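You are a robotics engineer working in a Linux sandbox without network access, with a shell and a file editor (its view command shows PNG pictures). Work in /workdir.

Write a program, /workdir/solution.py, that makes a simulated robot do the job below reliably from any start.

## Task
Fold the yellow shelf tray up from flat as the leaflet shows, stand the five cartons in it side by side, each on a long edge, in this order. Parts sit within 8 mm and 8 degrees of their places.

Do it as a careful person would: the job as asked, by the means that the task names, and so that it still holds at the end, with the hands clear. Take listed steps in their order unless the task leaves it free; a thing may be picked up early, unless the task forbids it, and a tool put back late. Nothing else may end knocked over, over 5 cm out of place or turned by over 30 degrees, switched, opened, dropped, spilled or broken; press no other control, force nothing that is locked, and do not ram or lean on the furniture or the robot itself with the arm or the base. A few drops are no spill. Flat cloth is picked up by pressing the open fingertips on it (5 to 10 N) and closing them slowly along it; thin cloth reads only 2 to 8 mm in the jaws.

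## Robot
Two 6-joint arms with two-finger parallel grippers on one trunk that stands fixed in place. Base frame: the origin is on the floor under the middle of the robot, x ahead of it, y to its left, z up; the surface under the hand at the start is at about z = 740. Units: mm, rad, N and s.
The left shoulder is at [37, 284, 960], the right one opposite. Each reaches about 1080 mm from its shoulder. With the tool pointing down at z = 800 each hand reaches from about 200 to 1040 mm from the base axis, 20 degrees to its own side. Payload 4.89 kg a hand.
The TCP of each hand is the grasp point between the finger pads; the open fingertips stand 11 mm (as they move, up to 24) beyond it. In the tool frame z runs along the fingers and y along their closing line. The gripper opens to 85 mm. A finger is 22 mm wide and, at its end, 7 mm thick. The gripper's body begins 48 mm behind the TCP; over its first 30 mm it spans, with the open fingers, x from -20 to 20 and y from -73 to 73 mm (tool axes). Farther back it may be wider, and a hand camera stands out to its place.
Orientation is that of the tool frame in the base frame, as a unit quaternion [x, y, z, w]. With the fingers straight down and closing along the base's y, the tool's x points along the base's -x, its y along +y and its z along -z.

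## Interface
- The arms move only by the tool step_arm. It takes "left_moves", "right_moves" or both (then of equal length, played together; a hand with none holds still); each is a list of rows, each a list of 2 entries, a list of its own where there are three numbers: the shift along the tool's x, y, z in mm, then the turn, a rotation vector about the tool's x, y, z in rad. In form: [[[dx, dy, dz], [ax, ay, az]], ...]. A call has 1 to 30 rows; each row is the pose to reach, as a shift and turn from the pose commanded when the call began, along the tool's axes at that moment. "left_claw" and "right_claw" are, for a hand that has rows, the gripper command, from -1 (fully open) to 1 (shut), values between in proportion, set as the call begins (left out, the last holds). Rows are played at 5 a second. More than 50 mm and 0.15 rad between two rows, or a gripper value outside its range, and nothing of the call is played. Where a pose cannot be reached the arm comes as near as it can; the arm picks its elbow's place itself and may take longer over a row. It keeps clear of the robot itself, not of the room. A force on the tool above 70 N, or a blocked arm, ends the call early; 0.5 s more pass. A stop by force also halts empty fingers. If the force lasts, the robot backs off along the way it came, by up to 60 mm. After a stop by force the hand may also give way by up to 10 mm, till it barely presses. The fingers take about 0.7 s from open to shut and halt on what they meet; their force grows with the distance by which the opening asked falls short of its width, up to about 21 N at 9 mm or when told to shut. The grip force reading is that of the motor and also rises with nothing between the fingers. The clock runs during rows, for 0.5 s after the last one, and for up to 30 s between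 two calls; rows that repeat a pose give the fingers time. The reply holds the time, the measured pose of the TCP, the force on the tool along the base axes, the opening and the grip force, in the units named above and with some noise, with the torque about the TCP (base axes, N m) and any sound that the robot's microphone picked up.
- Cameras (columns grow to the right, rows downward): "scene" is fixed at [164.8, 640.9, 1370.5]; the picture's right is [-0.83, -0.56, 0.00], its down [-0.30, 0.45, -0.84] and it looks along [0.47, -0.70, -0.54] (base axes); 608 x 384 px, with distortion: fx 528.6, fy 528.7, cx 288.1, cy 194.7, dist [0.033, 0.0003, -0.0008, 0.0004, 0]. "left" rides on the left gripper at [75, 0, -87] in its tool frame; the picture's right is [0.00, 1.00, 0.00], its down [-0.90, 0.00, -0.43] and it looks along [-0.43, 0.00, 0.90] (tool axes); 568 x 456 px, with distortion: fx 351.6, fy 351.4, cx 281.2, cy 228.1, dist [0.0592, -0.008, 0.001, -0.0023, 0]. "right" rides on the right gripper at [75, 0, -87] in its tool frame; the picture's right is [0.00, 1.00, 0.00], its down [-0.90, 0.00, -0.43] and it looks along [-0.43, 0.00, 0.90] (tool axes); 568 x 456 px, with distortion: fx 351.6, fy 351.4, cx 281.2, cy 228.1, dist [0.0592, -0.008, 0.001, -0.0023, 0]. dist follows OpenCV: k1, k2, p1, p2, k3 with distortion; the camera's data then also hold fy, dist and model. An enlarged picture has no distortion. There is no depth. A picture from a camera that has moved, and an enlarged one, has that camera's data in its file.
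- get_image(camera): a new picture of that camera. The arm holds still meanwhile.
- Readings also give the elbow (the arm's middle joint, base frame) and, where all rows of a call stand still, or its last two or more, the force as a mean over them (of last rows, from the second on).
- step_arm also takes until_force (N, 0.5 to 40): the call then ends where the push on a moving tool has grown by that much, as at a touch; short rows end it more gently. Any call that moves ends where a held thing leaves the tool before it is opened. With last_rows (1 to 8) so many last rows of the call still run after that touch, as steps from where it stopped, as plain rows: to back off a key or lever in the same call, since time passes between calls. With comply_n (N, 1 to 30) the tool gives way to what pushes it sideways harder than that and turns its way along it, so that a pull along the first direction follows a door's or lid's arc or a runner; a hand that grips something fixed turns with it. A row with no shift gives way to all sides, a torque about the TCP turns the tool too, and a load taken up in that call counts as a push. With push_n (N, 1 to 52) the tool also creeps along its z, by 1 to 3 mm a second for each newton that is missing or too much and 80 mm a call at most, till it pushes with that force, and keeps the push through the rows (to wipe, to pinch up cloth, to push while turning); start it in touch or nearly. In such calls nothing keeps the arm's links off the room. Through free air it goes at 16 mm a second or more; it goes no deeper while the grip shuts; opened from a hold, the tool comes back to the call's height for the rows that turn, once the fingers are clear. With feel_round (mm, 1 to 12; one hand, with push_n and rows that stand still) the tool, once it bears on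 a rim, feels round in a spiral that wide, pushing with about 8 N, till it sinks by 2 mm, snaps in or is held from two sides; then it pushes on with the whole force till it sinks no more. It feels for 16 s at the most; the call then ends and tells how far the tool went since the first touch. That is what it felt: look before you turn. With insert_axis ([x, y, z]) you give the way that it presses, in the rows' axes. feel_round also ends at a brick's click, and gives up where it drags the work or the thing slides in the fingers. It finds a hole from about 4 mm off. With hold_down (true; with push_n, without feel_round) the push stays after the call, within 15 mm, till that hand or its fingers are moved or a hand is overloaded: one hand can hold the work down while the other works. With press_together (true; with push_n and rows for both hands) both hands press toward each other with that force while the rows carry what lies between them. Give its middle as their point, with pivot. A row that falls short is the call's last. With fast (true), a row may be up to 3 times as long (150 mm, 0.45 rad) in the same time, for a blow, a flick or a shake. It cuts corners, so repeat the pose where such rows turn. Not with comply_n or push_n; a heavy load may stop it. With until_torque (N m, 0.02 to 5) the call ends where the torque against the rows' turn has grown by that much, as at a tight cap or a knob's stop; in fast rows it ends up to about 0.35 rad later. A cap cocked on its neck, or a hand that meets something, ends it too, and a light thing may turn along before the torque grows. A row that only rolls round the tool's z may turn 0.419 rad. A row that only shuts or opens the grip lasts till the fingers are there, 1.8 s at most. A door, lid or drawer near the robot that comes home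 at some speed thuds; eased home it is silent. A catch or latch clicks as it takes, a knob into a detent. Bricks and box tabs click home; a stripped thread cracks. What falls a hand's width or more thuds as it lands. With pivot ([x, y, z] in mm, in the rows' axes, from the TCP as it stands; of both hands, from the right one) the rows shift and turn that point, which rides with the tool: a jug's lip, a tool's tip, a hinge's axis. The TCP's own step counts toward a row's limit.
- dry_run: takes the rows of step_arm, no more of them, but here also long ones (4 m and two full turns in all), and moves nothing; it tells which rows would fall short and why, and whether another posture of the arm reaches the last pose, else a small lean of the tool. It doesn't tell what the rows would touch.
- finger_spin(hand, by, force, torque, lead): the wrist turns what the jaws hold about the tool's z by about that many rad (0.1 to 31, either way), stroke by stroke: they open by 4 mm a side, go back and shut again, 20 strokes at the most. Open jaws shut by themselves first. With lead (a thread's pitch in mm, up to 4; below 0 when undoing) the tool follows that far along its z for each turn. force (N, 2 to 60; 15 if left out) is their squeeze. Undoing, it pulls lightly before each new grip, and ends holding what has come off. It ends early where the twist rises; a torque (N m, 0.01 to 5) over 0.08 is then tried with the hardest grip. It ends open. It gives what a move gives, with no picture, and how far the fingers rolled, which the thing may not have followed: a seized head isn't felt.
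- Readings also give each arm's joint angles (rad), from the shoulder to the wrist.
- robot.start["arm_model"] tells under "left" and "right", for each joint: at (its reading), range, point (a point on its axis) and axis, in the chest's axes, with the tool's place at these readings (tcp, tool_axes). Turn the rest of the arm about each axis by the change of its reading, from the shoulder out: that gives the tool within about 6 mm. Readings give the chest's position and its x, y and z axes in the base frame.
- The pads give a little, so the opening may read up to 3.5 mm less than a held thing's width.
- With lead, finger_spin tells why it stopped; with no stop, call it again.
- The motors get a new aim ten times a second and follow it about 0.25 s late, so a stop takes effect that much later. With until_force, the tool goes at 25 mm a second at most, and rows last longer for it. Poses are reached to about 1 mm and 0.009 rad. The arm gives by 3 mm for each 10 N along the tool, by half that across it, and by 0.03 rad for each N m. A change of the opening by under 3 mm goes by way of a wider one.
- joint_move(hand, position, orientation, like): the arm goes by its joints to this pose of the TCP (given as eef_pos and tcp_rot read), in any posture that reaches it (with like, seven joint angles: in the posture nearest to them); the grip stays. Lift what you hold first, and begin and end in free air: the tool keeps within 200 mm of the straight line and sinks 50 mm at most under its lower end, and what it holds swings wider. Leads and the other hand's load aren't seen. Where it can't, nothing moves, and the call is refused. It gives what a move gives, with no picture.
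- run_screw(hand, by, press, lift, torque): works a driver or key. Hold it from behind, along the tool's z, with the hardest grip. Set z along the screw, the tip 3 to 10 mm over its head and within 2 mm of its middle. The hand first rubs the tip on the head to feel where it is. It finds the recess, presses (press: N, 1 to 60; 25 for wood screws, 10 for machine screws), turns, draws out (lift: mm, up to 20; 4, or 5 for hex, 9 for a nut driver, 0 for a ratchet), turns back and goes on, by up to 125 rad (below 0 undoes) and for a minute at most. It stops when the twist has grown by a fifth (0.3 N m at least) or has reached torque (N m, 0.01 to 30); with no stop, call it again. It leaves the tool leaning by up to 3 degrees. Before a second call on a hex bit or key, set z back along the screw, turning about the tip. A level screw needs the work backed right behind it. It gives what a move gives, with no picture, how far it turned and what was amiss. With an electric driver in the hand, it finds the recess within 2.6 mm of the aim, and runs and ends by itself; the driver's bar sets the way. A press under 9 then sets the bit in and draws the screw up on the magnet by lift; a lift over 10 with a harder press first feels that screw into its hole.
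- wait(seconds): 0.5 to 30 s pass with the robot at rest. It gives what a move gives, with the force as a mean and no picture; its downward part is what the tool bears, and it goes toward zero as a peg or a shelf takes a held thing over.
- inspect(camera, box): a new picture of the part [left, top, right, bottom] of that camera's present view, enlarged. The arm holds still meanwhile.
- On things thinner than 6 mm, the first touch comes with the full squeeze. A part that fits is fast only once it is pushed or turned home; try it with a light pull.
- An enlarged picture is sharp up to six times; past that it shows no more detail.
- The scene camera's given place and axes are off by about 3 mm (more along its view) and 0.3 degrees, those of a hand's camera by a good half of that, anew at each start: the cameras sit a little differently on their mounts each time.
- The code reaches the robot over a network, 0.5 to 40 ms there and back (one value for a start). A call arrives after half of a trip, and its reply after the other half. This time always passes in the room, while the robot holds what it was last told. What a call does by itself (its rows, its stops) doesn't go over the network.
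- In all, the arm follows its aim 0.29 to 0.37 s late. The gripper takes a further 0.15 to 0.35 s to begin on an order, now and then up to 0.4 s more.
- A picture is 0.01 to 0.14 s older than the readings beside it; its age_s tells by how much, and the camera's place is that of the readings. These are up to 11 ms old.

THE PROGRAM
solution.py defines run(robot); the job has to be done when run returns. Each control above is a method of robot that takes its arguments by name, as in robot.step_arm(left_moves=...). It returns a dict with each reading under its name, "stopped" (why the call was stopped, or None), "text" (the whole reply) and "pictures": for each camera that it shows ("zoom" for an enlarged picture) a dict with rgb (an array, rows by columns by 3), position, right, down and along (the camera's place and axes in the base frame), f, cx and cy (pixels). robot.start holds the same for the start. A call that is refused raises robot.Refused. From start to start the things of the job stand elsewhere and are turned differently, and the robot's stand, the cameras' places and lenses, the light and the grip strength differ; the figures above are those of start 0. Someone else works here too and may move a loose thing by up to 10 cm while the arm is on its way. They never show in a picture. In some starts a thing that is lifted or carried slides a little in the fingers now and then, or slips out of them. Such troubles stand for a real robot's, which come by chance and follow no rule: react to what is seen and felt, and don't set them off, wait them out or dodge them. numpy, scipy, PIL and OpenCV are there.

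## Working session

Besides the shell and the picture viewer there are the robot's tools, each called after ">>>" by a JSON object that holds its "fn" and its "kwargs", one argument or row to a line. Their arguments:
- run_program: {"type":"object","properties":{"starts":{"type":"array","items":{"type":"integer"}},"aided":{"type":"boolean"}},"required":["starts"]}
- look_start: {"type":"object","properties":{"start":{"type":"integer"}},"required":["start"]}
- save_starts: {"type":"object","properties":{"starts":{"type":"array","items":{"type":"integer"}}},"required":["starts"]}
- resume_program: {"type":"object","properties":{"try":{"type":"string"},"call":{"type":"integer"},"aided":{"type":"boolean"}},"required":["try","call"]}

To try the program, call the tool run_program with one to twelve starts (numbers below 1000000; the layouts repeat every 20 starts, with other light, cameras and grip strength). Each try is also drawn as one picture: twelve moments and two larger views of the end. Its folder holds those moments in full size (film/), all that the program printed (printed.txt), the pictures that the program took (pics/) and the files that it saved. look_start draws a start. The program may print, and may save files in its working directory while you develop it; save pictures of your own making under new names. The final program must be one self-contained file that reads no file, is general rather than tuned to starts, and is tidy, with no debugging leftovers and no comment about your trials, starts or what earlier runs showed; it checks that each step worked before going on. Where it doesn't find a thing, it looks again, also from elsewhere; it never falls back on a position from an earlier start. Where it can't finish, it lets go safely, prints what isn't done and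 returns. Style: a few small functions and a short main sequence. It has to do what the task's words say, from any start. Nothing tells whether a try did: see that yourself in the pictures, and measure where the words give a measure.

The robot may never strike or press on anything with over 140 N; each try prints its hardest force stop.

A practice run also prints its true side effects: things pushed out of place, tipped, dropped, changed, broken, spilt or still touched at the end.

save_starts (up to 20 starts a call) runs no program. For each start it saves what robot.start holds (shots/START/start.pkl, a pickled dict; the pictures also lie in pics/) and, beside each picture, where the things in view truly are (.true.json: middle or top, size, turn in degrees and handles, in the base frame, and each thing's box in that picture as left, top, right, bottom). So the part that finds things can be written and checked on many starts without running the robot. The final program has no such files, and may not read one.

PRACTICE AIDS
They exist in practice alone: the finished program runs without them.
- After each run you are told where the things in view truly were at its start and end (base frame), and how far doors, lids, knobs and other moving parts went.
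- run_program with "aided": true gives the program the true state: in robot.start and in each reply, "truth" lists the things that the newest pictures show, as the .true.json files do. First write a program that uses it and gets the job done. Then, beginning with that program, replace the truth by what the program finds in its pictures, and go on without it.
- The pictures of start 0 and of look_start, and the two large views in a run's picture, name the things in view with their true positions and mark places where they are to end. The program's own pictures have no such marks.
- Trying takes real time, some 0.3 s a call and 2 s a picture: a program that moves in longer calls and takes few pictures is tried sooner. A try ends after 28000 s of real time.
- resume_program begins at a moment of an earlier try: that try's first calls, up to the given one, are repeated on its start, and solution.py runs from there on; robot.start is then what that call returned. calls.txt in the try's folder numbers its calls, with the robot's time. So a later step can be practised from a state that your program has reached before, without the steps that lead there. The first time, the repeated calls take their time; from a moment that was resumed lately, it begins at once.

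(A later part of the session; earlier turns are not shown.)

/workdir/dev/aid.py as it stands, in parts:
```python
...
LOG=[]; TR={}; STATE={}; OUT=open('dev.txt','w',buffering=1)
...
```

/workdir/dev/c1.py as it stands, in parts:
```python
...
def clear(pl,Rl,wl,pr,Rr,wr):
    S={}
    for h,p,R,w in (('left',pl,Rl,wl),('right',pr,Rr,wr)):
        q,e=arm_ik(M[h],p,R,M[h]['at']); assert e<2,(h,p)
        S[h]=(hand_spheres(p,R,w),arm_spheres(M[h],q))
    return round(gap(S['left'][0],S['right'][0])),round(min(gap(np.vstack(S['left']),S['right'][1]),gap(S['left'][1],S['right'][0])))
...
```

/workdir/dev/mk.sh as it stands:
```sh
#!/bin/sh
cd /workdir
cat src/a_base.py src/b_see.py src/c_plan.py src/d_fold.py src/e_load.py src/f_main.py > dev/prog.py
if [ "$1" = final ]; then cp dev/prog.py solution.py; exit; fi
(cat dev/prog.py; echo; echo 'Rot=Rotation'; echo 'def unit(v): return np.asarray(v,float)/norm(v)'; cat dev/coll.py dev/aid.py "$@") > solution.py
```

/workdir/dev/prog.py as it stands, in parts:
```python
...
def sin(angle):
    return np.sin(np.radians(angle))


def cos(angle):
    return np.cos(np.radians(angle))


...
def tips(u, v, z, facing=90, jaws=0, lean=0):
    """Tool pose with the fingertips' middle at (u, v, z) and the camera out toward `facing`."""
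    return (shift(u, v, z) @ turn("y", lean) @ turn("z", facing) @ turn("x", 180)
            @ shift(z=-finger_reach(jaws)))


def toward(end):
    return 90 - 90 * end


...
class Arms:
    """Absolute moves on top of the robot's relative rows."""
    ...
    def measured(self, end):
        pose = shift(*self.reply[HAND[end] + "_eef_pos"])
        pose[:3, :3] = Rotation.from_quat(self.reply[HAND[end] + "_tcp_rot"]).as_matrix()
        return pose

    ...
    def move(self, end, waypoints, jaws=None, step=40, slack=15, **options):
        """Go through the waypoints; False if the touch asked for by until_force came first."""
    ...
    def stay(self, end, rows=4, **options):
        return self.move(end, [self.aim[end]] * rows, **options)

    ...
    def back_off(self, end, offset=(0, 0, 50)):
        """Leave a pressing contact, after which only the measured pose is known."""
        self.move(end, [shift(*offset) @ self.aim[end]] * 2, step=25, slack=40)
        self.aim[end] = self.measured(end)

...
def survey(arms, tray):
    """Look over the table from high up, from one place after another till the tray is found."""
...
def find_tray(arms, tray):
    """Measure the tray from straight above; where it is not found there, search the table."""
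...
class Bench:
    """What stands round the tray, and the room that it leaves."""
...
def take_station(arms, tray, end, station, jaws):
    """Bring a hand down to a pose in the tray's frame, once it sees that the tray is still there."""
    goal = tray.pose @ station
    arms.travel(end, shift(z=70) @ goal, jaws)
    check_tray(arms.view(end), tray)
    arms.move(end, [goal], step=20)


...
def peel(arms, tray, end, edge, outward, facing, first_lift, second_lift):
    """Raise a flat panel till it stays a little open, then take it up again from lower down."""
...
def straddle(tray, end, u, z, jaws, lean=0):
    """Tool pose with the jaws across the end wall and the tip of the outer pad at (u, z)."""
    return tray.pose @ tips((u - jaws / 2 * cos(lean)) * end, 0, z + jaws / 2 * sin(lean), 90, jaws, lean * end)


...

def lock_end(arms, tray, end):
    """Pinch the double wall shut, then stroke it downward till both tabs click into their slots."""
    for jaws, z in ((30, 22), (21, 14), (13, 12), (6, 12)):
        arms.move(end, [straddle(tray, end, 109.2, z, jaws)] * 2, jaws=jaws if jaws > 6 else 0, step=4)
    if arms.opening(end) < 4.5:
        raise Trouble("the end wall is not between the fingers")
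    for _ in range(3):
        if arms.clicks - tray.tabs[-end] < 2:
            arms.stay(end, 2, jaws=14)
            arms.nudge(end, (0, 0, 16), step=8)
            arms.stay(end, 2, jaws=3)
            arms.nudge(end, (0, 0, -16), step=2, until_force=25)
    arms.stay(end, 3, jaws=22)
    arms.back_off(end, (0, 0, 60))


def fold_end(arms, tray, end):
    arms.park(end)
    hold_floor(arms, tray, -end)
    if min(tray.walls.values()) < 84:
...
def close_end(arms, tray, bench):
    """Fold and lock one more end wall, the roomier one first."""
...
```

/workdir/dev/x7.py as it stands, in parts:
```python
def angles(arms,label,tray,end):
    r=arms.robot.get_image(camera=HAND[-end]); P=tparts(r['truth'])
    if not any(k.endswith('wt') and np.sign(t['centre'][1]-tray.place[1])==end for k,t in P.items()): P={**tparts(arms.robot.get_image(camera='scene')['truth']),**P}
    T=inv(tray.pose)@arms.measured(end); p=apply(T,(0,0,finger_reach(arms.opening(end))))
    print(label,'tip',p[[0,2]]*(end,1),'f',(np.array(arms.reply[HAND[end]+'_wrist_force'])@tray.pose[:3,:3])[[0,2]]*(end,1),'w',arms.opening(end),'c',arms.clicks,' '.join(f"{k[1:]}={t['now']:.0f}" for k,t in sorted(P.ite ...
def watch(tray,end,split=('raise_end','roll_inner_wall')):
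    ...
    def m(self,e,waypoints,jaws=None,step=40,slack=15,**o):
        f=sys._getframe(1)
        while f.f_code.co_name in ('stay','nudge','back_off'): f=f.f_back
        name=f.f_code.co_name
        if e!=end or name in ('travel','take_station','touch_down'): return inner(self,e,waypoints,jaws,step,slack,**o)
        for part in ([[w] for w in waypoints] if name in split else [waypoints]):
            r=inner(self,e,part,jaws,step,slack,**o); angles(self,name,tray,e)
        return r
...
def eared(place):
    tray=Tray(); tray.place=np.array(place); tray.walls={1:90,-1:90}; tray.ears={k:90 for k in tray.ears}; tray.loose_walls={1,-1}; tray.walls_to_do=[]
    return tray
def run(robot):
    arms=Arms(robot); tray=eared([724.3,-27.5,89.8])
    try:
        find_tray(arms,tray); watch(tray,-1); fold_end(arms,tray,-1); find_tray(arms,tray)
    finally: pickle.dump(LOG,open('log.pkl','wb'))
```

>>> {"fn": "resume_program", "kwargs": {
  "try": "048_start59",
  "call": 209,
  "aided": true
}}

```text
start 59: the program ran to its end; ended at 538 s after 127 calls; force stops 0; side effects: none; picture: runs/049_start59/film.png
truly, at the start (base frame, mm): yellow shelf tray middle [615.0, -15.0, 741.0], turned 114.0 degrees; sealed battery carton middle [634.0, 376.0, 800.0], turned 35.0 degrees; sealed battery carton middle [666.0, 330.0, 800.0], turned 35.0 degrees; sealed battery carton middle [698.0, 285.0, 800.0], turned 35.0 degrees; sealed battery carton middle [519.0, -304.0, 800.0], turned 13.0 degrees; sealed battery carton middle [531.0, -358.0, 800.0], turned 13.0 degrees; yellow shelf tray left inner wall middle [693.0, -189.0, 741.0], turned to -0.0 degrees (shut 90.0, open 0.0); yellow shelf tray left wall top middle [682.0, -163.0,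 741.0], turned to -0.0 degrees (shut 90.0, open 0.0); yellow shelf tray left back ear middle [596.0, -166.0, 741.0], turned to 0.0 degrees (shut 90.0, open 0.0); yellow shelf tray left outer wall middle [670.0, -137.0, 741.0], turned to 0.0 degrees (shut 90.0, open 0.0); yellow shelf tray left front ear middle [740.0, -101.0, 741.0], turned to -0.0 degrees (shut 90.0, open 0.0); carton comb middle [525.0, -331.0, 755.0], turned -77.0 degrees; carton comb middle [666.0, 330.0, 755.0], turned -55.0 degrees; yellow shelf tray right inner wall middle [536.0, 158.0, 741.0], turned to -0.0 degrees (shut 90.0, open 0.0); yellow shelf tray back wall middle [541.0, -49.0, 741.0], turned to -0.0 degrees (shut 90.0, open 0.0); yellow shelf tray right wall top middle [548.0, 132.0, 741.0], turned to -0.0 degrees (shut 90.0, open 0.0)
truly, at the end (base frame, mm): yellow shelf tray middle [730.0, -29.0, 741.0], turned 89.0 degrees; sealed battery carton middle [634.0, 376.0, 800.0], turned 35.0 degrees; sealed battery carton middle [666.0, 330.0, 800.0], turned 35.0 degrees; sealed battery carton middle [698.0, 285.0, 800.0], turned 35.0 degrees; sealed battery carton middle [519.0, -304.0, 800.0], turned 13.0 degrees; sealed battery carton middle [531.0, -358.0, 800.0], turned 13.0 degrees; yellow shelf tray back wall middle [675.0, -28.0, 767.0], turned to 89.6 degrees (shut 90.0, open 0.0); yellow shelf tray left inner wall middle [729.0, -146.0, 796.0], turned to 75.2 degrees (shut 90.0, open 0.0); yellow shelf tray front wall middle [785.0, -29.0, 767.0], turned to 90.8 degrees (shut 90.0, open 0.0); yellow shelf tray right back ear middle [700.0, 75.0, 766.0], turned to 95.5 degrees (shut 90.0, open 0.0); yellow shelf tray left back ear middle [698.0, -134.0, 766.0], turned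 to 89.2 degrees (shut 90.0, open 0.0); yellow shelf tray left wall top middle [729.0, -169.0, 784.0], turned to 30.6 degrees (shut 90.0, open 0.0); yellow shelf tray left front ear middle [760.0, -135.0, 765.0], turned to 88.0 degrees (shut 90.0, open 0.0); yellow shelf tray right front ear middle [762.0, 78.0, 765.0], turned to 86.3 degrees (shut 90.0, open 0.0); yellow shelf tray left outer wall middle [729.0, -153.0, 762.0], turned to 52.0 degrees (shut 90.0, open 0.0); yellow shelf tray right outer wall middle [732.0, 105.0, 741.0], turned to 0.2 degrees (shut 90.0, open 0.0)
truly, parts that move: yellow shelf tray left inner wall turns from 90 (shut) to 0 (open) degrees: -0 at the start, -0 to 139.3 on the way, 75.2 at the end; yellow shelf tray left wall top turns from 90 (shut) to 0 (open) degrees: -0 at the start, -0 to 55.2 on the way, 30.6 at the end; yellow shelf tray left back ear turns from 90 (shut) to 0 (open) degrees: 0 at the start, -28.1 to 152 on the way, 89.2 at the end; yellow shelf tray left outer wall turns from 90 (shut) to 0 (open) degrees: 0 at the start, -0.1 to 90.5 on the way, 52 at the end; yellow shelf tray left front ear turns from 90 (shut) to 0 (open) degrees: -0 at the start, -48.7 to 146.7 on the way, 88 at the end; yellow shelf tray right inner wall turns from 90 (shut) to 0 (open) degrees: -0 at the start, -0 to -0 on the way, -0 at the end; yellow shelf tray back wall turns from 90 (shut) to 0 (open) degrees: -0 at the start, -0 to 150.1 on the way, 89.6 at the end; yellow shelf tray right wall top turns from 90 (shut) to 0 (open) degrees: -0 at the start, -0 to -0 on the way, -0 at the end
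39.2  59.2] f [-0.4  1.6] w 40.0 c 0 be=90 fe=88 iw=74 ow=62 wt=17
roll_inner_wall tip [138.8  56. ] f [0.9 1.5] w 40.0 c 0 be=90 fe=88 iw=74 ow=61 wt=17
roll_inner_wall tip [136.9  52.5] f [0.7 1. ] w 40.0 c 0 be=90 fe=88 iw=75 ow=62 wt=18
roll_inner_wall tip [136.7  49.4] f [0.9 1.3] w 40.0 c 0 be=90 fe=88 iw=77 ow=61 wt=18
roll_inner_wall tip [134.9  46.5] f [-0.   2.1] w 40.0 c 0 be=90 fe=88 iw=78 ow=61 wt=18
roll_inner_wall tip [93.2 48.1] f [0.3 1.5] w 40.0 c 0 be=90 fe=90 iw=70 ow=90 wt=16
roll_inner_wall tip [91.6 46.4] f [0.4 1.3] w 40.0 c 0 be=90 fe=90 iw=76 ow=90 wt=17
roll_inner_wall tip [91.  43.5] f [-0.4  0.7] w 40.0 c 0 be=90 fe=90 iw=82 ow=90 wt=18
roll_inner_wall tip [90.2 41.6] f [0.8 1.3] w 40.0 c 0 be=90 fe=90 iw=89 ow=90 wt=18
roll_inner_wall tip [90.  38.9] f [-0.   1.3] w 40.0 c 0 be=90 fe=90 iw=96 ow=90 wt=18
roll_inner_wall tip [89.9 36.8] f [0.2 1.3] w 40.0 c 0 be=90 fe=90 iw=102 ow=89 wt=18
roll_inner_wall tip [89.4 24.3] f [-0.4  0. ] w 40.2 c 0 be=90 fe=90 iw=114 ow=89 wt=17
lock_end tip [94.3 21.8] f [ 0.5 -0.2] w 28.7 c 0 be=90 fe=90 iw=129 ow=90 wt=15
lock_end tip [98.8 15.5] f [2.1 2.6] w 19.5 c 0 be=90 fe=90 iw=139 ow=90 wt=19
lock_end tip [102.2  11.8] f [-0.2  0.5] w 12.8 c 0 be=90 fe=90 iw=131 ow=90 wt=38
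lock_end tip [105.5  11.6] f [-2.7  1.7] w 6.3 c 0 be=90 fe=90 iw=127 ow=90 wt=52
lock_end tip [105.8  11.3] f [-1.3  0.6] w 14.2 c 0 be=90 fe=90 iw=129 ow=90 wt=45
lock_end tip [106.1  27. ] f [-2.1 -1. ] w 14.7 c 0 be=90 fe=90 iw=132 ow=90 wt=38
lock_end tip [105.7  26.9] f [-3.1  0.1] w 5.9 c 0 be=90 fe=90 iw=126 ow=90 wt=54
lock_end tip [105.6  16.9] f [-2.5 10.1] w 6.4 c 0 be=90 fe=90 iw=124 ow=90 wt=55
lock_end tip [105.5  16.7] f [-2.1 -0.1] w 14.2 c 0 be=90 fe=90 iw=126 ow=90 wt=47
lock_end tip [106.3  27.8] f [-1.3 -0.9] w 14.2 c 0 be=90 fe=90 iw=129 ow=90 wt=42
lock_end tip [105.5  27.2] f [-1.4 -0.4] w 6.4 c 0 be=90 fe=90 iw=127 ow=90 wt=52
lock_end tip [105.9  17.6] f [-2.5 10.7] w 6.4 c 0 be=90 fe=90 iw=124 ow=90 wt=55
lock_end tip [106.3  17. ] f [-1.2  0. ] w 14.1 c 0 be=90 fe=90 iw=125 ow=90 wt=48
lock_end tip [105.9  27.8] f [-1.1  0.2] w 14.1 c 0 be=90 fe=90 iw=127 ow=90 wt=43
lock_end tip [105.8  27.7] f [-1.1 -0.1] w 6.5 c 0 be=90 fe=90 iw=127 ow=90 wt=52
lock_end tip [105.7  17.4] f [-1.6 11.5] w 6.5 c 0 be=90 fe=90 iw=124 ow=90 wt=55
lock_end tip [105.6  17.4] f [-1.4  0.7] w 22.0 c 0 be=90 fe=90 iw=121 ow=90 wt=46
lock_end tip [106.3  71.6] f [-0.1  0. ] w 21.6 c 0 be=89 fe=88 iw=75 ow=52 wt=31
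```

```bash
cd /workdir; head -32 runs/049_start59/dev.txt | cut -c1-120; grep -h "wall top turns" -o runs/04[4-6]*/printed.txt | head -1; cat dev/geo.py | head -60
```

```text
422 tray [726.3 -28.2  89.7] err [-1.7 -0.2  0.1] walls [91.  90.8] ends [0. 0. 0. 0.] ears [95, 87, 87, 84] clicks 0 | 
peel tip [225.4   0.1] f [1.3 0.9] w 0.0 c 0 fe=87 iw=-0 ow=0 wt=-0
lift_edge tip [225.4   0.2] f [9.1 0.7] w 0.0 c 0 fe=87 iw=-0 ow=0 wt=-0
lift_edge tip [208.6  39.9] f [2.4 0.7] w 0.0 c 0 be=90 iw=32 ow=1 wt=16
peel tip [238.2  31.3] f [-0.2  0.4] w 0.0 c 0 iw=14 ow=0 wt=3
peel tip [224.9   2.3] f [ 0.1 -0.2] w 0.0 c 0 fe=87 iw=14 ow=0 wt=3
lift_edge tip [222.9   3.2] f [5.5 1.9] w 0.0 c 0 fe=87 iw=16 ow=-0 wt=4
lift_edge tip [213.   20.8] f [2.6 0.4] w 0.0 c 0 fe=87 iw=29 ow=0 wt=13
raise_end tip [206.4  20.7] f [1.5 2.1] w 0.0 c 0 fe=87 iw=37 ow=-0 wt=16
raise_end tip [198.7  33. ] f [2.1 0.2] w 0.0 c 0 be=90 fe=87 iw=37 ow=8 wt=16
raise_end tip [190.9  43.1] f [1.  0.3] w 0.0 c 0 be=90 fe=87 iw=38 ow=15 wt=16
raise_end tip [181.1  52.2] f [ 0.4 -0.8] w 0.0 c 0 be=90 fe=87 iw=40 ow=22 wt=17
raise_end tip [169.4  60.5] f [ 0.6 -0.3] w 0.0 c 0 be=90 fe=87 iw=41 ow=30 wt=17
raise_end tip [158.4  66.9] f [1.2 0.1] w 0.0 c 0 be=90 fe=87 iw=41 ow=39 wt=18
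raise_end tip [145.4  71.5] f [ 0.8 -0.3] w 0.0 c 0 be=90 fe=88 iw=43 ow=49 wt=18
raise_end tip [132.1  74.9] f [0.7 1.4] w 0.0 c 0 be=90 fe=88 iw=43 ow=60 wt=18
raise_end tip [126.   74.1] f [1.  0.7] w 0.0 c 0 be=90 fe=88 iw=45 ow=65 wt=18
raise_end tip [115.2  72.5] f [1.2 2.2] w 0.0 c 0 be=90 fe=89 iw=47 ow=74 wt=18
raise_end tip [98.2 57.9] f [-0.3  3.4] w 0.0 c 0 be=90 fe=89 iw=75 ow=84 wt=21
raise_end tip [123.1  63.2] f [0.5 1.5] w 0.0 c 0 be=90 fe=88 iw=74 ow=61 wt=18
raise_end tip [121.1  62.8] f [1.  1.5] w 0.0 c 0 be=90 fe=88 iw=73 ow=59 wt=16
roll_inner_wall tip [139.9  62.5] f [0.5 1. ] w 40.0 c 0 be=90 fe=88 iw=74 ow=61 wt=17
roll_inner_wall tip [139.2  59.2] f [-0.4  1.6] w 40.0 c 0 be=90 fe=88 iw=74 ow=62 wt=17
roll_inner_wall tip [138.8  56. ] f [0.9 1.5] w 40.0 c 0 be=90 fe=88 iw=74 ow=61 wt=17
roll_inner_wall tip [136.9  52.5] f [0.7 1. ] w 40.0 c 0 be=90 fe=88 iw=75 ow=62 wt=18
roll_inner_wall tip [136.7  49.4] f [0.9 1.3] w 40.0 c 0 be=90 fe=88 iw=77 ow=61 wt=18
roll_inner_wall tip [134.9  46.5] f [-0.   2.1] w 40.0 c 0 be=90 fe=88 iw=78 ow=61 wt=18
roll_inner_wall tip [93.2 48.1] f [0.3 1.5] w 40.0 c 0 be=90 fe=90 iw=70 ow=90 wt=16
roll_inner_wall tip [91.6 46.4] f [0.4 1.3] w 40.0 c 0 be=90 fe=90 iw=76 ow=90 wt=17
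roll_inner_wall tip [91.  43.5] f [-0.4  0.7] w 40.0 c 0 be=90 fe=90 iw=82 ow=90 wt=18
roll_inner_wall tip [90.2 41.6] f [0.8 1.3] w 40.0 c 0 be=90 fe=90 iw=89 ow=90 wt=18
roll_inner_wall tip [90.  38.9] f [-0.   1.3] w 40.0 c 0 be=90 fe=90 iw=96 ow=90 wt=18
import json,numpy as np,collections
acc=collections.defaultdict(list)
for s in range(20):
    th={}
    for c in ['scene','left','right']:
        for t in json.load(open(f'shots/{s}/pics/000_{c}.true.json'))['things']:
            th[t['name']]=t
    T=th['yellow shelf tray'];c=np.array(T['centre']);a=np.radians(T['yaw'])
    R=np.array([[np.cos(a),np.sin(a),0],[-np.sin(a),np.cos(a),0],[0,0,1]])
    for n,t in th.items():
        if 'moves' in t:
            k=n.split()[-2:] if 'ear' not in n else ['ear']
            k=' '.join(k).replace('front','long').replace('back','long')
            acc[k].append(np.abs(np.r_[R@(t['centre']-c),R@(t['pivot']-c),R@(t.get('handles',[c])[0]-c)]))
for k,v in acc.items(): print(k,len(v),np.round(np.mean(v,0),1))
import cv2
j=json.load(open('runs/003_start12/pics/008_zoom.json'));print(j)
im=cv2.imread('runs/003_start12/pics/008_zoom.png')
c=np.array([766,-43,741.5]);a=np.radians(39)
U=np.array([np.cos(a),np.sin(a),0]);V=np.array([-np.sin(a),np.cos(a),0])
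u,v=np.meshgrid(np.arange(-230,-80,1/6),np.arange(115,-115,-1/6))
P=c+u[...,None]*U+v[...,None]*V-j['position']
z=P@j['along'];x=j['cx']+j['f']*(P@j['right'])/z;y=j['cy']+j['f']*(P@j['down'])/z
o=cv2.remap(im,x.astype('f4'),y.astype('f4'),cv2.INTER_CUBIC)
for k in range(-230,-80,10): cv2.line(o,((k+230)*6,0),((k+230)*6,1380),(0,0,255),1);cv2.putText(o,str(k),((k+230)*6,15),0,.4,(255,255,255))
for k in range(-110,115,10): cv2.line(o,(0,(115-k)*6),(900,(115-k)*6),(0,0,255),1);cv2.putText(o,str(k),(0,(115-k)*6),0,.4,(255,255,255))
cv2.imwrite('dev/o.png',o[:1100])
```

```bash
cd /workdir; python - <<'E'
s=open('dev/x7.py').read()
s=s[:s.index('def run(robot)')]
open('dev/x7.py','w').write(s)
open('dev/x8.py','w').write('''
def lock_end(arms, tray, end):
    for jaws, z in ((30, 22), (21, 14), (13, 12), (6, 12)):
        arms.move(end, [straddle(tray, end, 109.2, z, jaws)] * 2, jaws=jaws if jaws > 6 else 0, step=4)
    watch(tray,end)
    for jaws in (3,0,0,0):
        if arms.clicks - tray.tabs[-end] < 2:
            arms.stay(end, 2, jaws=14)
            arms.move(end, [straddle(tray, end, 109.2, 34, 6)], step=8)
            arms.stay(end, 2, jaws=jaws)
            arms.move(end, [straddle(tray, end, 109.2, 10, 6)], step=2, until_force=40)
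    arms.stay(end, 3, jaws=22)
    arms.back_off(end, (0, 0, 60))
def run(robot):
    arms=Arms(robot); tray=eared([724.3,-27.5,89.8])
    try:
        find_tray(arms,tray); fold_end(arms,tray,-1); find_tray(arms,tray)
    finally: pickle.dump(LOG,open('log.pkl','wb'))
''')
E
dev/mk.sh dev/x7.py dev/x8.py
```

```text
(no output)
```

>>> {"fn": "resume_program", "kwargs": {
  "try": "048_start59",
  "call": 209,
  "aided": true
}}

```text
start 59: the program ran to its end; ended at 511 s after 51 calls; force stops 0; side effects: none; picture: runs/050_start59/film.png
truly, at the start (base frame, mm): yellow shelf tray middle [615.0, -15.0, 741.0], turned 114.0 degrees; sealed battery carton middle [634.0, 376.0, 800.0], turned 35.0 degrees; sealed battery carton middle [666.0, 330.0, 800.0], turned 35.0 degrees; sealed battery carton middle [698.0, 285.0, 800.0], turned 35.0 degrees; sealed battery carton middle [519.0, -304.0, 800.0], turned 13.0 degrees; sealed battery carton middle [531.0, -358.0, 800.0], turned 13.0 degrees; yellow shelf tray left inner wall middle [693.0, -189.0, 741.0], turned to -0.0 degrees (shut 90.0, open 0.0); yellow shelf tray left wall top middle [682.0, -163.0, 741.0], turned to -0.0 degrees (shut 90.0, open 0.0); yellow shelf tray left back ear middle [596.0, -166.0, 741.0], turned to 0.0 degrees (shut 90.0, open 0.0); yellow shelf tray left outer wall middle [670.0, -137.0, 741.0], turned to 0.0 degrees (shut 90.0, open 0.0); yellow shelf tray left front ear middle [740.0, -101.0, 741.0], turned to -0.0 degrees (shut 90.0, open 0.0); carton comb middle [525.0, -331.0, 755.0], turned -77.0 degrees; carton comb middle [666.0, 330.0, 755.0], turned -55.0 degrees; yellow shelf tray right inner wall middle [536.0, 158.0, 741.0],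 turned to -0.0 degrees (shut 90.0, open 0.0); yellow shelf tray back wall middle [541.0, -49.0, 741.0], turned to -0.0 degrees (shut 90.0, open 0.0); yellow shelf tray right wall top middle [548.0, 132.0, 741.0], turned to -0.0 degrees (shut 90.0, open 0.0)
truly, at the end (base frame, mm): yellow shelf tray middle [730.0, -28.0, 741.0], turned 89.0 degrees; sealed battery carton middle [634.0, 376.0, 800.0], turned 35.0 degrees; sealed battery carton middle [666.0, 330.0, 800.0], turned 35.0 degrees; sealed battery carton middle [698.0, 285.0, 800.0], turned 35.0 degrees; sealed battery carton middle [519.0, -304.0, 800.0], turned 13.0 degrees; sealed battery carton middle [531.0, -358.0, 800.0], turned 13.0 degrees; yellow shelf tray left wall top middle [729.0, -134.0, 793.0], turned to 88.9 degrees (shut 90.0, open 0.0); yellow shelf tray back wall middle [675.0, -28.0, 767.0], turned to 89.3 degrees (shut 90.0, open 0.0); yellow shelf tray front wall middle [785.0, -29.0, 767.0], turned to 90.4 degrees (shut 90.0, open 0.0); yellow shelf tray left inner wall middle [729.0, -132.0, 768.0], turned to 91.6 degrees (shut 90.0, open 0.0); yellow shelf tray right back ear middle [700.0, 75.0, 766.0], turned to 95.5 degrees (shut 90.0, open 0.0); yellow shelf tray left outer wall middle [729.0, -136.0, 767.0], turned to 89.5 degrees (shut 90.0, open 0.0); yellow shelf tray right front ear middle [762.0, 78.0, 765.0], turned to 86.3 degrees (shut 90.0, open 0.0); yellow shelf tray right outer wall middle [732.0, 106.0, 741.0], turned to 0.2 degrees (shut 90.0, open 0.0); leaflet middle [937.0, 50.0, 873.0], turned -83.0 degrees; yellow shelf tray right wall top middle [732.0, 134.0, 741.0], turned to -0.0 degrees (shut 90.0, open 0.0)
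truly, parts that move: yellow shelf tray left inner wall turns from 90 (shut) to 0 (open) degrees: -0 at the start, -0 to 106.5 on the way, 91.6 at the end; yellow shelf tray left wall top turns from 90 (shut) to 0 (open) degrees: -0 at the start, -0 to 103 on the way, 88.9 at the end; yellow shelf tray left back ear turns from 90 (shut) to 0 (open) degrees: 0 at the start, 0 to 90.2 on the way, 89.5 at the end; yellow shelf tray left outer wall turns from 90 (shut) to 0 (open) degrees: 0 at the start, -0.1 to 90.5 on the way, 89.5 at the end; yellow shelf tray left front ear turns from 90 (shut) to 0 (open) degrees: -0 at the start, -0 to 90.1 on the way, 89.5 at the end; yellow shelf tray right inner wall turns from 90 (shut) to 0 (open) degrees: -0 at the start, -0 to -0 on the way, -0 at the end; yellow shelf tray back wall turns from 90 (shut) to 0 (open) degrees: -0 at the start, -0 to 89.4 on the way, 89.3 at the end; yellow shelf tray right wall top turns from 90 (shut) to 0 (open) degrees: -0 at the start, -0 to -0 on the way, -0 at the end
lock_end tip [105.1  12.1] f [0.8 0.5] w 14.4 c 0 be=90 fe=90 iw=98 ow=90 wt=81
lock_end tip [105.5  33.5] f [0.6 0.3] w 14.4 c 0 be=90 fe=90 iw=98 ow=90 wt=81
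lock_end tip [105.5  33.3] f [-2.6 -0.5] w 7.0 c 0 be=90 fe=90 iw=98 ow=90 wt=83
lock_end tip [105.6  16.5] f [-0.1 11.8] w 6.7 c 2 be=90 fe=90 iw=92 ow=90 wt=89
lock_end tip [105.6  16.9] f [-0.2  0.2] w 22.3 c 2 be=90 fe=90 iw=92 ow=90 wt=89
lock_end tip [105.2  70.5] f [-0.3  0.5] w 22.3 c 2 be=90 fe=90 iw=92 ow=90 wt=89
```

```bash
cd /workdir; sed -i "s/np.sign(t\['centre'\]\[1\]-tray.place\[1\])==end))$/np.sign(t['centre'][1]-tray.place[1])==end),file=OUT)/; s/if e!=end or name in ('travel','take_station','touch_down')/if e!=end or name not in ('raise_end','lock_end')/" dev/x7.py; cat > dev/x8.py <<'E'

PRESS={-1:[(115,73),(104,72),(75,56),(112,62)], 1:[(115,73),(104,72),(96,64),(112,64),(113,55),(102,55),(94,54),(112,62)]}
def raise_end(arms, tray, end):
    at = lambda u, z, facing=toward(-end): tips((u + 11) * end, 0, z, facing)
    peel(arms, tray, end, (214.5 * end, 0), (end, 0), toward(-end), (8, 0, 52), (6, 12, 34))
    radius, start, below = 97, 26, 22
    path = [at(107.7 + radius * cos(a), max(radius * sin(a) - below, 3)) for a in np.linspace(start, 82, 8)]
    arms.move(end, [tray.pose @ pose for pose in path], step=6)
    watch(tray,end)
    arms.move(end, [tray.pose @ at(*p) for p in PRESS[end]]+[tray.pose @ at(110, 62, 90)], step=6)
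    arms.aim[end] = arms.measured(end)
def lock_end(arms, tray, end):
    for jaws, z in ((30, 22), (21, 14), (13, 12), (6, 12)):
        arms.move(end, [straddle(tray, end, 109.2, z, jaws)] * 2, jaws=jaws if jaws > 6 else 0, step=4)
    for jaws in (3,0,0,0):
        if arms.clicks - tray.tabs[-end] < 2:
            arms.stay(end, 2, jaws=14)
            arms.move(end, [straddle(tray, end, 109.2, 34, 6)], step=8)
            arms.stay(end, 2, jaws=jaws)
            arms.move(end, [straddle(tray, end, 109.2, 10, 6)], step=2, until_force=40)
    arms.stay(end, 3, jaws=22)
    arms.back_off(end, (0, 0, 60))
def run(robot):
    arms=Arms(robot); tray=eared([724.3,-27.5,89.8]); bench=Bench(); plain=Arms.move
    try:
        find_tray(arms,tray); fold_end(arms,tray,-1); find_tray(arms,tray); Arms.move=plain
        tray.tabs[-1]=arms.clicks or 0.1; tray.loose_ends.clear(); p=tray.place
        bench.leaflet=survey(arms,tray); tray.place=p; bench.front=440
        close_end(arms,tray,bench)
    finally: pickle.dump(LOG,open('log.pkl','wb'))
E
dev/mk.sh dev/x7.py dev/x8.py
```

```text
(no output)
```

>>> {"fn": "resume_program", "kwargs": {
  "try": "048_start59",
  "call": 209,
  "aided": true
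}}

```text
start 59: the program ran to its end; ended at 636 s after 150 calls; force stops 0; side effects: none; picture: runs/051_start59/film.png
truly, at the start (base frame, mm): yellow shelf tray middle [615.0, -15.0, 741.0], turned 114.0 degrees; sealed battery carton middle [634.0, 376.0, 800.0], turned 35.0 degrees; sealed battery carton middle [666.0, 330.0, 800.0], turned 35.0 degrees; sealed battery carton middle [698.0, 285.0, 800.0], turned 35.0 degrees; sealed battery carton middle [519.0, -304.0, 800.0], turned 13.0 degrees; sealed battery carton middle [531.0, -358.0, 800.0], turned 13.0 degrees; yellow shelf tray left inner wall middle [693.0, -189.0, 741.0], turned to -0.0 degrees (shut 90.0, open 0.0); yellow shelf tray left wall top middle [682.0, -163.0, 741.0], turned to -0.0 degrees (shut 90.0, open 0.0); yellow shelf tray left back ear middle [596.0, -166.0, 741.0], turned to 0.0 degrees (shut 90.0, open 0.0); yellow shelf tray left outer wall middle [670.0, -137.0, 741.0], turned to 0.0 degrees (shut 90.0, open 0.0); yellow shelf tray left front ear middle [740.0, -101.0, 741.0], turned to -0.0 degrees (shut 90.0, open 0.0); carton comb middle [525.0, -331.0, 755.0], turned -77.0 degrees; carton comb middle [666.0, 330.0, 755.0], turned -55.0 degrees; yellow shelf tray right inner wall middle [536.0, 158.0, 741.0], turned to -0.0 degrees (shut 90.0, open 0.0); yellow shelf tray back wall middle [541.0, -49.0, 741.0], turned to -0.0 degrees (shut 90.0, open 0.0); yellow shelf tray right wall top middle [548.0, 132.0, 741.0], turned to -0.0 degrees (shut 90.0, open 0.0)
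truly, at the end (base frame, mm): yellow shelf tray middle [732.0, -28.0, 741.0], turned 90.0 degrees; sealed battery carton middle [634.0, 376.0, 800.0], turned 35.0 degrees; sealed battery carton middle [666.0, 330.0, 800.0], turned 35.0 degrees; sealed battery carton middle [698.0, 285.0, 800.0], turned 35.0 degrees; sealed battery carton middle [519.0, -304.0, 800.0], turned 13.0 degrees; sealed battery carton middle [531.0, -358.0, 800.0], turned 13.0 degrees; yellow shelf tray right wall top middle [733.0, 78.0, 793.0], turned to 89.7 degrees (shut 90.0, open 0.0); yellow shelf tray left wall top middle [732.0, -133.0, 793.0], turned to 88.4 degrees (shut 90.0, open 0.0); yellow shelf tray back wall middle [677.0, -27.0, 767.0], turned to 89.3 degrees (shut 90.0, open 0.0); yellow shelf tray front wall middle [787.0, -28.0, 767.0], turned to 90.4 degrees (shut 90.0, open 0.0); yellow shelf tray left inner wall middle [732.0, -131.0, 768.0], turned to 91.1 degrees (shut 90.0, open 0.0); yellow shelf tray right inner wall middle [733.0, 76.0, 768.0], turned to 90.8 degrees (shut 90.0, open 0.0); yellow shelf tray right outer wall middle [733.0, 80.0, 767.0], turned to 89.5 degrees (shut 90.0, open 0.0); yellow shelf tray left outer wall middle [732.0, -136.0, 767.0], turned to 89.5 degrees (shut 90.0, open 0.0); leaflet middle [937.0, 50.0, 873.0], turned -83.0 degrees; carton comb middle [666.0, 330.0, 755.0], turned -55.0 degrees
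truly, parts that move: yellow shelf tray left inner wall turns from 90 (shut) to 0 (open) degrees: -0 at the start, -0 to 99.3 on the way, 91.1 at the end; yellow shelf tray left wall top turns from 90 (shut) to 0 (open) degrees: -0 at the start, -0 to 103 on the way, 88.4 at the end; yellow shelf tray left back ear turns from 90 (shut) to 0 (open) degrees: 0 at the start, 0 to 90.2 on the way, 89.5 at the end; yellow shelf tray left outer wall turns from 90 (shut) to 0 (open) degrees: 0 at the start, -0.1 to 90.5 on the way, 89.5 at the end; yellow shelf tray left front ear turns from 90 (shut) to 0 (open) degrees: -0 at the start, -0 to 90 on the way, 89.5 at the end; yellow shelf tray right inner wall turns from 90 (shut) to 0 (open) degrees: -0 at the start, -0 to 100.5 on the way, 90.8 at the end; yellow shelf tray back wall turns from 90 (shut) to 0 (open) degrees: -0 at the start, -0 to 89.4 on the way, 89.3 at the end; yellow shelf tray right wall top turns from 90 (shut) to 0 (open) degrees: -0 at the start, -0 to 103.4 on the way, 89.7 at the end
```

```bash
cd /workdir; cut -c1-130 runs/051_start59/dev.txt | sed 's/ be=[0-9]*//; s/ fe=[0-9]*//'
```

```text
422 tray [726.5 -28.5  89.6] err [-1.5 -0.5  0. ] walls [91.  90.8] ends [0. 0. 0. 0.] ears [95, 87, 88, 85] clicks 0 | bw=89 fw=9
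raise_end tip [125.7  73.6] f [0.9 0.8] w 0.0 c 0 iw=32 ow=72 wt=14
raise_end tip [114.8  72. ] f [0.6 0.9] w 0.0 c 0 iw=28 ow=84 wt=12
CLOSE hand/arm 7 15 ['m', 'raise_end', 'fold_end', 'run']
raise_end tip [85.5 56.7] f [0.5 1.3] w 0.0 c 0 iw=36 ow=90 wt=53
raise_end tip [122.3  62.7] f [0.9 1.4] w 0.0 c 0 iw=36 ow=55 wt=59
raise_end tip [120.5  62.6] f [0.4 0.7] w 0.0 c 0 iw=31 ow=61 wt=52
lock_end tip [94.1 21.1] f [-1.   0.4] w 30.6 c 0 iw=39 ow=90 wt=103
lock_end tip [98.9 14. ] f [-1.6  0.6] w 23.4 c 0 iw=55 ow=90 wt=103
lock_end tip [100.4  13.5] f [-5.9  4.1] w 16.4 c 0 iw=72 ow=89 wt=93
lock_end tip [105.5  13.2] f [-1.6  4.4] w 6.3 c 0 iw=99 ow=90 wt=81
lock_end tip [105.8  13.2] f [-0.1  0.3] w 14.0 c 0 iw=96 ow=90 wt=83
lock_end tip [105.6  33.4] f [0.5 0.4] w 14.0 c 0 iw=96 ow=90 wt=83
lock_end tip [105.5  33.6] f [-1.6 -0.1] w 6.8 c 0 iw=97 ow=90 wt=83
lock_end tip [105.7  15.5] f [-1.9 11.3] w 6.2 c 2 iw=92 ow=90 wt=89
lock_end tip [106.   15.2] f [ 0.7 -0.1] w 22.0 c 2 iw=92 ow=90 wt=89
lock_end tip [107.   69.8] f [0.2 0.2] w 22.0 c 2 iw=92 ow=90 wt=89
514 tray [729.3 -28.   89.4] err [-0.7  0.   0.1] walls [89.5 90.8] ends [  0.   0.  86. 180.] ears [98, 88, 88, 85] clicks 2 | bw
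raise_end tip [125.   73.5] f [-0.2  1.4] w 0.1 c 2 iw=18 ow=64 wt=46
raise_end tip [113.6  72.5] f [-0.1  1.8] w 0.1 c 2 iw=18 ow=72 wt=48
raise_end tip [106.  64.] f [1.  2.2] w 0.1 c 2 iw=18 ow=74 wt=66
raise_end tip [121.9  64.8] f [0.7 1.2] w 0.1 c 2 iw=18 ow=60 wt=68
raise_end tip [123.9  55.3] f [-0.7  1.4] w 0.1 c 2 iw=18 ow=52 wt=89
raise_end tip [112.6  54.9] f [1.2 0.6] w 0.1 c 2 iw=17 ow=64 wt=89
raise_end tip [104.4  55.1] f [-0.5  1.3] w 0.1 c 2 iw=15 ow=72 wt=88
raise_end tip [122.   62.5] f [ 0.1 -0.2] w 0.1 c 2 iw=14 ow=56 wt=78
raise_end tip [119.9  62.2] f [0.5 1. ] w 0.1 c 2 iw=13 ow=51 wt=80
lock_end tip [93.7 22.2] f [-1.1  1.2] w 30.3 c 2 iw=37 ow=90 wt=103
lock_end tip [98.8 14.3] f [0.7 2.1] w 19.8 c 2 iw=56 ow=90 wt=103
lock_end tip [100.9  13.6] f [-3.2  1.7] w 16.8 c 2 iw=71 ow=89 wt=94
lock_end tip [105.9  14. ] f [-1.5  3.8] w 6.5 c 2 iw=100 ow=90 wt=80
lock_end tip [106.1  11.5] f [ 0.7 -0.3] w 14.0 c 2 iw=95 ow=90 wt=84
lock_end tip [106.5  33.7] f [-0.1  0.1] w 14.0 c 2 iw=95 ow=90 wt=84
lock_end tip [106.2  33.6] f [-1.7  0.2] w 6.8 c 2 iw=96 ow=90 wt=85
lock_end tip [106.1  16.3] f [-0.8 11.4] w 6.4 c 4 iw=91 ow=90 wt=90
lock_end tip [106.1  15.6] f [-0.8 -0.6] w 21.9 c 4 iw=91 ow=90 wt=90
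lock_end tip [106.2  70.2] f [0.3 0. ] w 21.9 c 4 iw=91 ow=90 wt=90
636 tray [730.3 -27.2  89.6] err [-1.7  0.8 -0.1] walls [91.  89.2] ends [ 90. 177.  86. 180.] ears [98, 88, 88, 85] clicks 4 | bw
```

```bash
cd /workdir; awk '$2>520 && $2<541' runs/048_start59/calls.txt | tr '\n' ';'; cat > dev/x8.py <<'E'

def lock_end(arms, tray, end):
    watch(tray,end)
    for jaws, z in ((30, 22), (21, 14), (13, 12), (6, 12)):
        arms.move(end, [straddle(tray, end, 109.2, z, jaws)] * 2, jaws=jaws if jaws > 6 else 0, step=4)
    for jaws in (3,0,0,0):
        if arms.clicks - tray.tabs[-end] < 2:
            arms.stay(end, 2, jaws=14)
            arms.move(end, [straddle(tray, end, 109.2, 34, 6)], step=8)
            arms.stay(end, 2, jaws=jaws)
            arms.move(end, [straddle(tray, end, 109.2, 10, 6)], step=2, until_force=40)
    arms.stay(end, 3, jaws=22)
    arms.back_off(end, (0, 0, 60))
def run(robot):
    arms=Arms(robot); tray=eared([727,-27,89.6]); tray.loose_ends={-1}; tray.ends[-1]=[45,108]
    try:
        find_tray(arms,tray); fold_end(arms,tray,-1); find_tray(arms,tray)
    finally: pickle.dump(LOG,open('log.pkl','wb'))
E
dev/mk.sh dev/x7.py dev/x8.py
```

```text
257 520.3 s step_arm;258 522.7 s step_arm;259 523.8 s wait;260 523.8 s get_image;261 530.0 s step_arm;262 531.2 s step_arm;263 532.6 s step_arm;264 535.4 s step_arm;265 538.3 s step_arm;266 539.4 s wait;267 539.4 s get_image;
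```

>>> {"fn": "resume_program", "kwargs": {
  "try": "048_start59",
  "call": 260,
  "aided": true
}}

```text
start 59: the program ran to its end; ended at 620 s after 70 calls; force stops 0; side effects: none; picture: runs/052_start59/film.png
truly, at the start (base frame, mm): yellow shelf tray middle [615.0, -15.0, 741.0], turned 114.0 degrees; sealed battery carton middle [634.0, 376.0, 800.0], turned 35.0 degrees; sealed battery carton middle [666.0, 330.0, 800.0], turned 35.0 degrees; sealed battery carton middle [698.0, 285.0, 800.0], turned 35.0 degrees; sealed battery carton middle [519.0, -304.0, 800.0], turned 13.0 degrees; sealed battery carton middle [531.0, -358.0, 800.0], turned 13.0 degrees; yellow shelf tray left inner wall middle [693.0, -189.0, 741.0], turned to -0.0 degrees (shut 90.0, open 0.0); yellow shelf tray left wall top middle [682.0, -163.0, 741.0], turned to -0.0 degrees (shut 90.0, open 0.0); yellow shelf tray left back ear middle [596.0, -166.0, 741.0], turned to 0.0 degrees (shut 90.0, open 0.0); yellow shelf tray left outer wall middle [670.0, -137.0, 741.0], turned to 0.0 degrees (shut 90.0, open 0.0); yellow shelf tray left front ear middle [740.0, -101.0, 741.0], turned to -0.0 degrees (shut 90.0, open 0.0); carton comb middle [525.0, -331.0, 755.0], turned -77.0 degrees; carton comb middle [666.0, 330.0, 755.0], turned -55.0 degrees; yellow shelf tray right inner wall middle [536.0, 158.0, 741.0], turned to -0.0 degrees (shut 90.0, open 0.0); yellow shelf tray back wall middle [541.0, -49.0, 741.0], turned to -0.0 degrees (shut 90.0, open 0.0); yellow shelf tray right wall top middle [548.0, 132.0, 741.0], turned to -0.0 degrees (shut 90.0, open 0.0)
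truly, at the end (base frame, mm): yellow shelf tray middle [733.0, -30.0, 741.0], turned 89.0 degrees; sealed battery carton middle [634.0, 376.0, 800.0], turned 35.0 degrees; sealed battery carton middle [666.0, 330.0, 800.0], turned 35.0 degrees; sealed battery carton middle [698.0, 285.0, 800.0], turned 35.0 degrees; sealed battery carton middle [519.0, -304.0, 800.0], turned 13.0 degrees; sealed battery carton middle [531.0, -358.0, 800.0], turned 13.0 degrees; yellow shelf tray back wall middle [678.0, -29.0, 767.0], turned to 89.7 degrees (shut 90.0, open 0.0); yellow shelf tray left inner wall middle [731.0, -146.0, 796.0], turned to 77.1 degrees (shut 90.0, open 0.0); yellow shelf tray front wall middle [787.0, -31.0, 767.0], turned to 90.8 degrees (shut 90.0, open 0.0); yellow shelf tray right back ear middle [703.0, 74.0, 766.0], turned to 95.5 degrees (shut 90.0, open 0.0); yellow shelf tray left back ear middle [700.0, -135.0, 766.0], turned to 89.3 degrees (shut 90.0, open 0.0); yellow shelf tray left wall top middle [730.0, -170.0, 784.0], turned to 30.7 degrees (shut 90.0, open 0.0); yellow shelf tray left front ear middle [761.0, -137.0, 765.0], turned to 88.0 degrees (shut 90.0, open 0.0); yellow shelf tray right front ear middle [765.0, 77.0, 765.0], turned to 86.2 degrees (shut 90.0, open 0.0); yellow shelf tray left outer wall middle [730.0, -154.0, 762.0], turned to 52.0 degrees (shut 90.0, open 0.0); leaflet middle [937.0, 50.0, 873.0], turned -83.0 degrees
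truly, parts that move: yellow shelf tray left inner wall turns from 90 (shut) to 0 (open) degrees: -0 at the start, -0 to 138.1 on the way, 77.1 at the end; yellow shelf tray left wall top turns from 90 (shut) to 0 (open) degrees: -0 at the start, -0 to 55.7 on the way, 30.7 at the end; yellow shelf tray left back ear turns from 90 (shut) to 0 (open) degrees: 0 at the start, 0 to 90.3 on the way, 89.3 at the end; yellow shelf tray left outer wall turns from 90 (shut) to 0 (open) degrees: 0 at the start, -0.1 to 90.7 on the way, 52 at the end; yellow shelf tray left front ear turns from 90 (shut) to 0 (open) degrees: -0 at the start, -0 to 90.3 on the way, 88 at the end; yellow shelf tray right inner wall turns from 90 (shut) to 0 (open) degrees: -0 at the start, -0 to -0 on the way, -0 at the end; yellow shelf tray back wall turns from 90 (shut) to 0 (open) degrees: -0 at the start, -0 to 89.8 on the way, 89.7 at the end; yellow shelf tray right wall top turns from 90 (shut) to 0 (open) degrees: -0 at the start, -0 to -0 on the way, -0 at the end
```

```bash
cd /workdir; cut -c1-150 runs/052_start59/dev.txt | sed 's/ be=[0-9]*//; s/ fe=[0-9]*//'
```

```text
524 tray [728.5 -28.5  89.3] err [-1.5  0.5 -0. ] walls [91.  89.2] ends [  0.   0.  44. 107.] ears [97, 89, 90, 90] clicks 0 | bw=90 fw=91 lbe=89 lfe
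lock_end tip [94.7 22.8] f [0.6 0.2] w 30.6 c 0 iw=104 ow=90 wt=38
lock_end tip [99.5 15.2] f [2.9 1.9] w 20.0 c 0 iw=118 ow=90 wt=42
lock_end tip [103.1  12.5] f [-0.1  0.9] w 13.0 c 0 iw=126 ow=90 wt=43
lock_end tip [106.8  12. ] f [-0.9 -0.1] w 6.2 c 0 iw=127 ow=90 wt=52
lock_end tip [107.   12.4] f [-0.   0.6] w 14.4 c 0 iw=127 ow=90 wt=46
lock_end tip [106.2  34.4] f [-2.1 -0.6] w 14.8 c 0 iw=125 ow=90 wt=38
lock_end tip [106.3  33.6] f [-1.9  0.4] w 6.4 c 0 iw=127 ow=90 wt=51
lock_end tip [106.8  16.7] f [-2.3 12.1] w 6.4 c 0 iw=124 ow=90 wt=56
lock_end tip [106.7  16.6] f [-0.  -0.2] w 13.4 c 0 iw=126 ow=90 wt=47
lock_end tip [106.5  34.3] f [-1.1 -0.6] w 14.2 c 0 iw=125 ow=90 wt=40
lock_end tip [106.6  33.9] f [-2.   0.7] w 6.1 c 0 iw=128 ow=91 wt=51
lock_end tip [106.8  24.7] f [ 1.6 29.5] w 6.1 c 0 iw=124 ow=90 wt=55
lock_end tip [106.5  24.3] f [-1.2  0.3] w 14.3 c 0 iw=122 ow=90 wt=48
lock_end tip [106.6  34.7] f [-2.3 -0.8] w 14.3 c 0 iw=124 ow=90 wt=40
lock_end tip [106.7  34.3] f [-1.6 -0.5] w 5.8 c 0 iw=129 ow=91 wt=50
lock_end tip [106.7  24.2] f [ 1.2 27.3] w 5.8 c 0 iw=124 ow=90 wt=55
lock_end tip [107.2  23.9] f [-0.2  0.7] w 14.5 c 0 iw=123 ow=90 wt=48
lock_end tip [106.3  34.6] f [-1.8 -0.4] w 14.5 c 0 iw=124 ow=90 wt=39
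lock_end tip [106.7  34.4] f [-1.3  0.2] w 6.2 c 0 iw=128 ow=91 wt=51
lock_end tip [106.6  24.3] f [ 4.1 28.3] w 6.2 c 0 iw=124 ow=90 wt=55
lock_end tip [106.4  24.2] f [-0.3  0.6] w 22.4 c 0 iw=118 ow=89 wt=44
lock_end tip [106.5  70.8] f [-0.1 -1.3] w 21.9 c 0 iw=77 ow=52 wt=31
620 tray [731.2 -29.2  89.1] err [-1.8  0.8  0.1] walls [90.5 90. ] ends [  0.   0.  44. 108.] ears [97, 90, 90, 90] clicks 0 | bw=90 fw=91 lbe=89 lfe
```

```bash
cd /workdir; cat > dev/x8.py <<'E'

def raise_end(arms, tray, end):
    at = lambda u, z, facing=toward(-end): tips((u + 11) * end, 0, z, facing)
    take_station(arms, tray, end, at(221, 4), jaws=0)
    path = [at(107.7 + 52 * cos(a), max(52 * sin(a) - 12, 3)) for a in np.linspace(tray.ends[end][0], 82, 8)]
    arms.move(end, [tray.pose @ pose for pose in path], step=6)
    watch(tray,end)
    arms.move(end, [tray.pose @ at(*p) for p in [(112,50),(110,56),(107,56),(104,56),(101,56),(99,54),(97,52),(96,50),(112,62)]]+[tray.pose @ at(110, 62, 90)], step=3)
    arms.aim[end] = arms.measured(end)
def run(robot):
    arms=Arms(robot); tray=eared([727,-27,89.6]); tray.loose_ends={-1}; tray.ends[-1]=[45,108]
    try:
        find_tray(arms,tray); fold_end(arms,tray,-1); find_tray(arms,tray)
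    finally: pickle.dump(LOG,open('log.pkl','wb'))
E
dev/mk.sh dev/x7.py dev/x8.py
```

```text
(no output)
```

>>> {"fn": "resume_program", "kwargs": {
  "try": "048_start59",
  "call": 260,
  "aided": true
}}

```text
start 59: the program ran to its end; ended at 615 s after 82 calls; force stops 0; side effects: none; picture: runs/053_start59/film.png
truly, at the start (base frame, mm): yellow shelf tray middle [615.0, -15.0, 741.0], turned 114.0 degrees; sealed battery carton middle [634.0, 376.0, 800.0], turned 35.0 degrees; sealed battery carton middle [666.0, 330.0, 800.0], turned 35.0 degrees; sealed battery carton middle [698.0, 285.0, 800.0], turned 35.0 degrees; sealed battery carton middle [519.0, -304.0, 800.0], turned 13.0 degrees; sealed battery carton middle [531.0, -358.0, 800.0], turned 13.0 degrees; yellow shelf tray left inner wall middle [693.0, -189.0, 741.0], turned to -0.0 degrees (shut 90.0, open 0.0); yellow shelf tray left wall top middle [682.0, -163.0, 741.0], turned to -0.0 degrees (shut 90.0, open 0.0); yellow shelf tray left back ear middle [596.0, -166.0, 741.0], turned to 0.0 degrees (shut 90.0, open 0.0); yellow shelf tray left outer wall middle [670.0, -137.0, 741.0], turned to 0.0 degrees (shut 90.0, open 0.0); yellow shelf tray left front ear middle [740.0, -101.0, 741.0], turned to -0.0 degrees (shut 90.0, open 0.0); carton comb middle [525.0, -331.0, 755.0], turned -77.0 degrees; carton comb middle [666.0, 330.0, 755.0], turned -55.0 degrees; yellow shelf tray right inner wall middle [536.0, 158.0, 741.0], turned to -0.0 degrees (shut 90.0, open 0.0); yellow shelf tray back wall middle [541.0, -49.0, 741.0], turned to -0.0 degrees (shut 90.0, open 0.0); yellow shelf tray right wall top middle [548.0, 132.0, 741.0], turned to -0.0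 degrees (shut 90.0, open 0.0)
truly, at the end (base frame, mm): yellow shelf tray middle [732.0, -30.0, 741.0], turned 89.0 degrees; sealed battery carton middle [634.0, 376.0, 800.0], turned 35.0 degrees; sealed battery carton middle [666.0, 330.0, 800.0], turned 35.0 degrees; sealed battery carton middle [698.0, 285.0, 800.0], turned 35.0 degrees; sealed battery carton middle [519.0, -304.0, 800.0], turned 13.0 degrees; sealed battery carton middle [531.0, -358.0, 800.0], turned 13.0 degrees; yellow shelf tray back wall middle [677.0, -29.0, 767.0], turned to 89.3 degrees (shut 90.0, open 0.0); yellow shelf tray left inner wall middle [730.0, -144.0, 792.0], turned to 76.0 degrees (shut 90.0, open 0.0); yellow shelf tray front wall middle [787.0, -31.0, 767.0], turned to 90.4 degrees (shut 90.0, open 0.0); yellow shelf tray right back ear middle [703.0, 74.0, 766.0], turned to 95.5 degrees (shut 90.0, open 0.0); yellow shelf tray left wall top middle [730.0, -169.0, 785.0], turned to 39.9 degrees (shut 90.0, open 0.0); yellow shelf tray left back ear middle [699.0, -135.0, 766.0], turned to 89.1 degrees (shut 90.0, open 0.0); yellow shelf tray right front ear middle [765.0, 77.0, 765.0], turned to 86.2 degrees (shut 90.0, open 0.0); yellow shelf tray left outer wall middle [730.0, -154.0, 762.0], turned to 52.1 degrees (shut 90.0, open 0.0); leaflet middle [937.0, 50.0, 873.0], turned -83.0 degrees; yellow shelf tray right outer wall middle [735.0, 104.0, 741.0], turned to 0.2 degrees (shut 90.0, open 0.0)
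truly, parts that move: yellow shelf tray left inner wall turns from 90 (shut) to 0 (open) degrees: -0 at the start, -0 to 120.5 on the way, 76 at the end; yellow shelf tray left wall top turns from 90 (shut) to 0 (open) degrees: -0 at the start, -0 to 86.2 on the way, 39.9 at the end; yellow shelf tray left back ear turns from 90 (shut) to 0 (open) degrees: 0 at the start, 0 to 93 on the way, 89.1 at the end; yellow shelf tray left outer wall turns from 90 (shut) to 0 (open) degrees: 0 at the start, 0 to 90.7 on the way, 52.1 at the end; yellow shelf tray left front ear turns from 90 (shut) to 0 (open) degrees: -0 at the start, -0 to 89.4 on the way, 89.4 at the end; yellow shelf tray right inner wall turns from 90 (shut) to 0 (open) degrees: -0 at the start, -0 to -0 on the way, -0 at the end; yellow shelf tray back wall turns from 90 (shut) to 0 (open) degrees: -0 at the start, -0 to 89.6 on the way, 89.3 at the end; yellow shelf tray right wall top turns from 90 (shut) to 0 (open) degrees: -0 at the start, -0 to -0 on the way, -0 at the end
```

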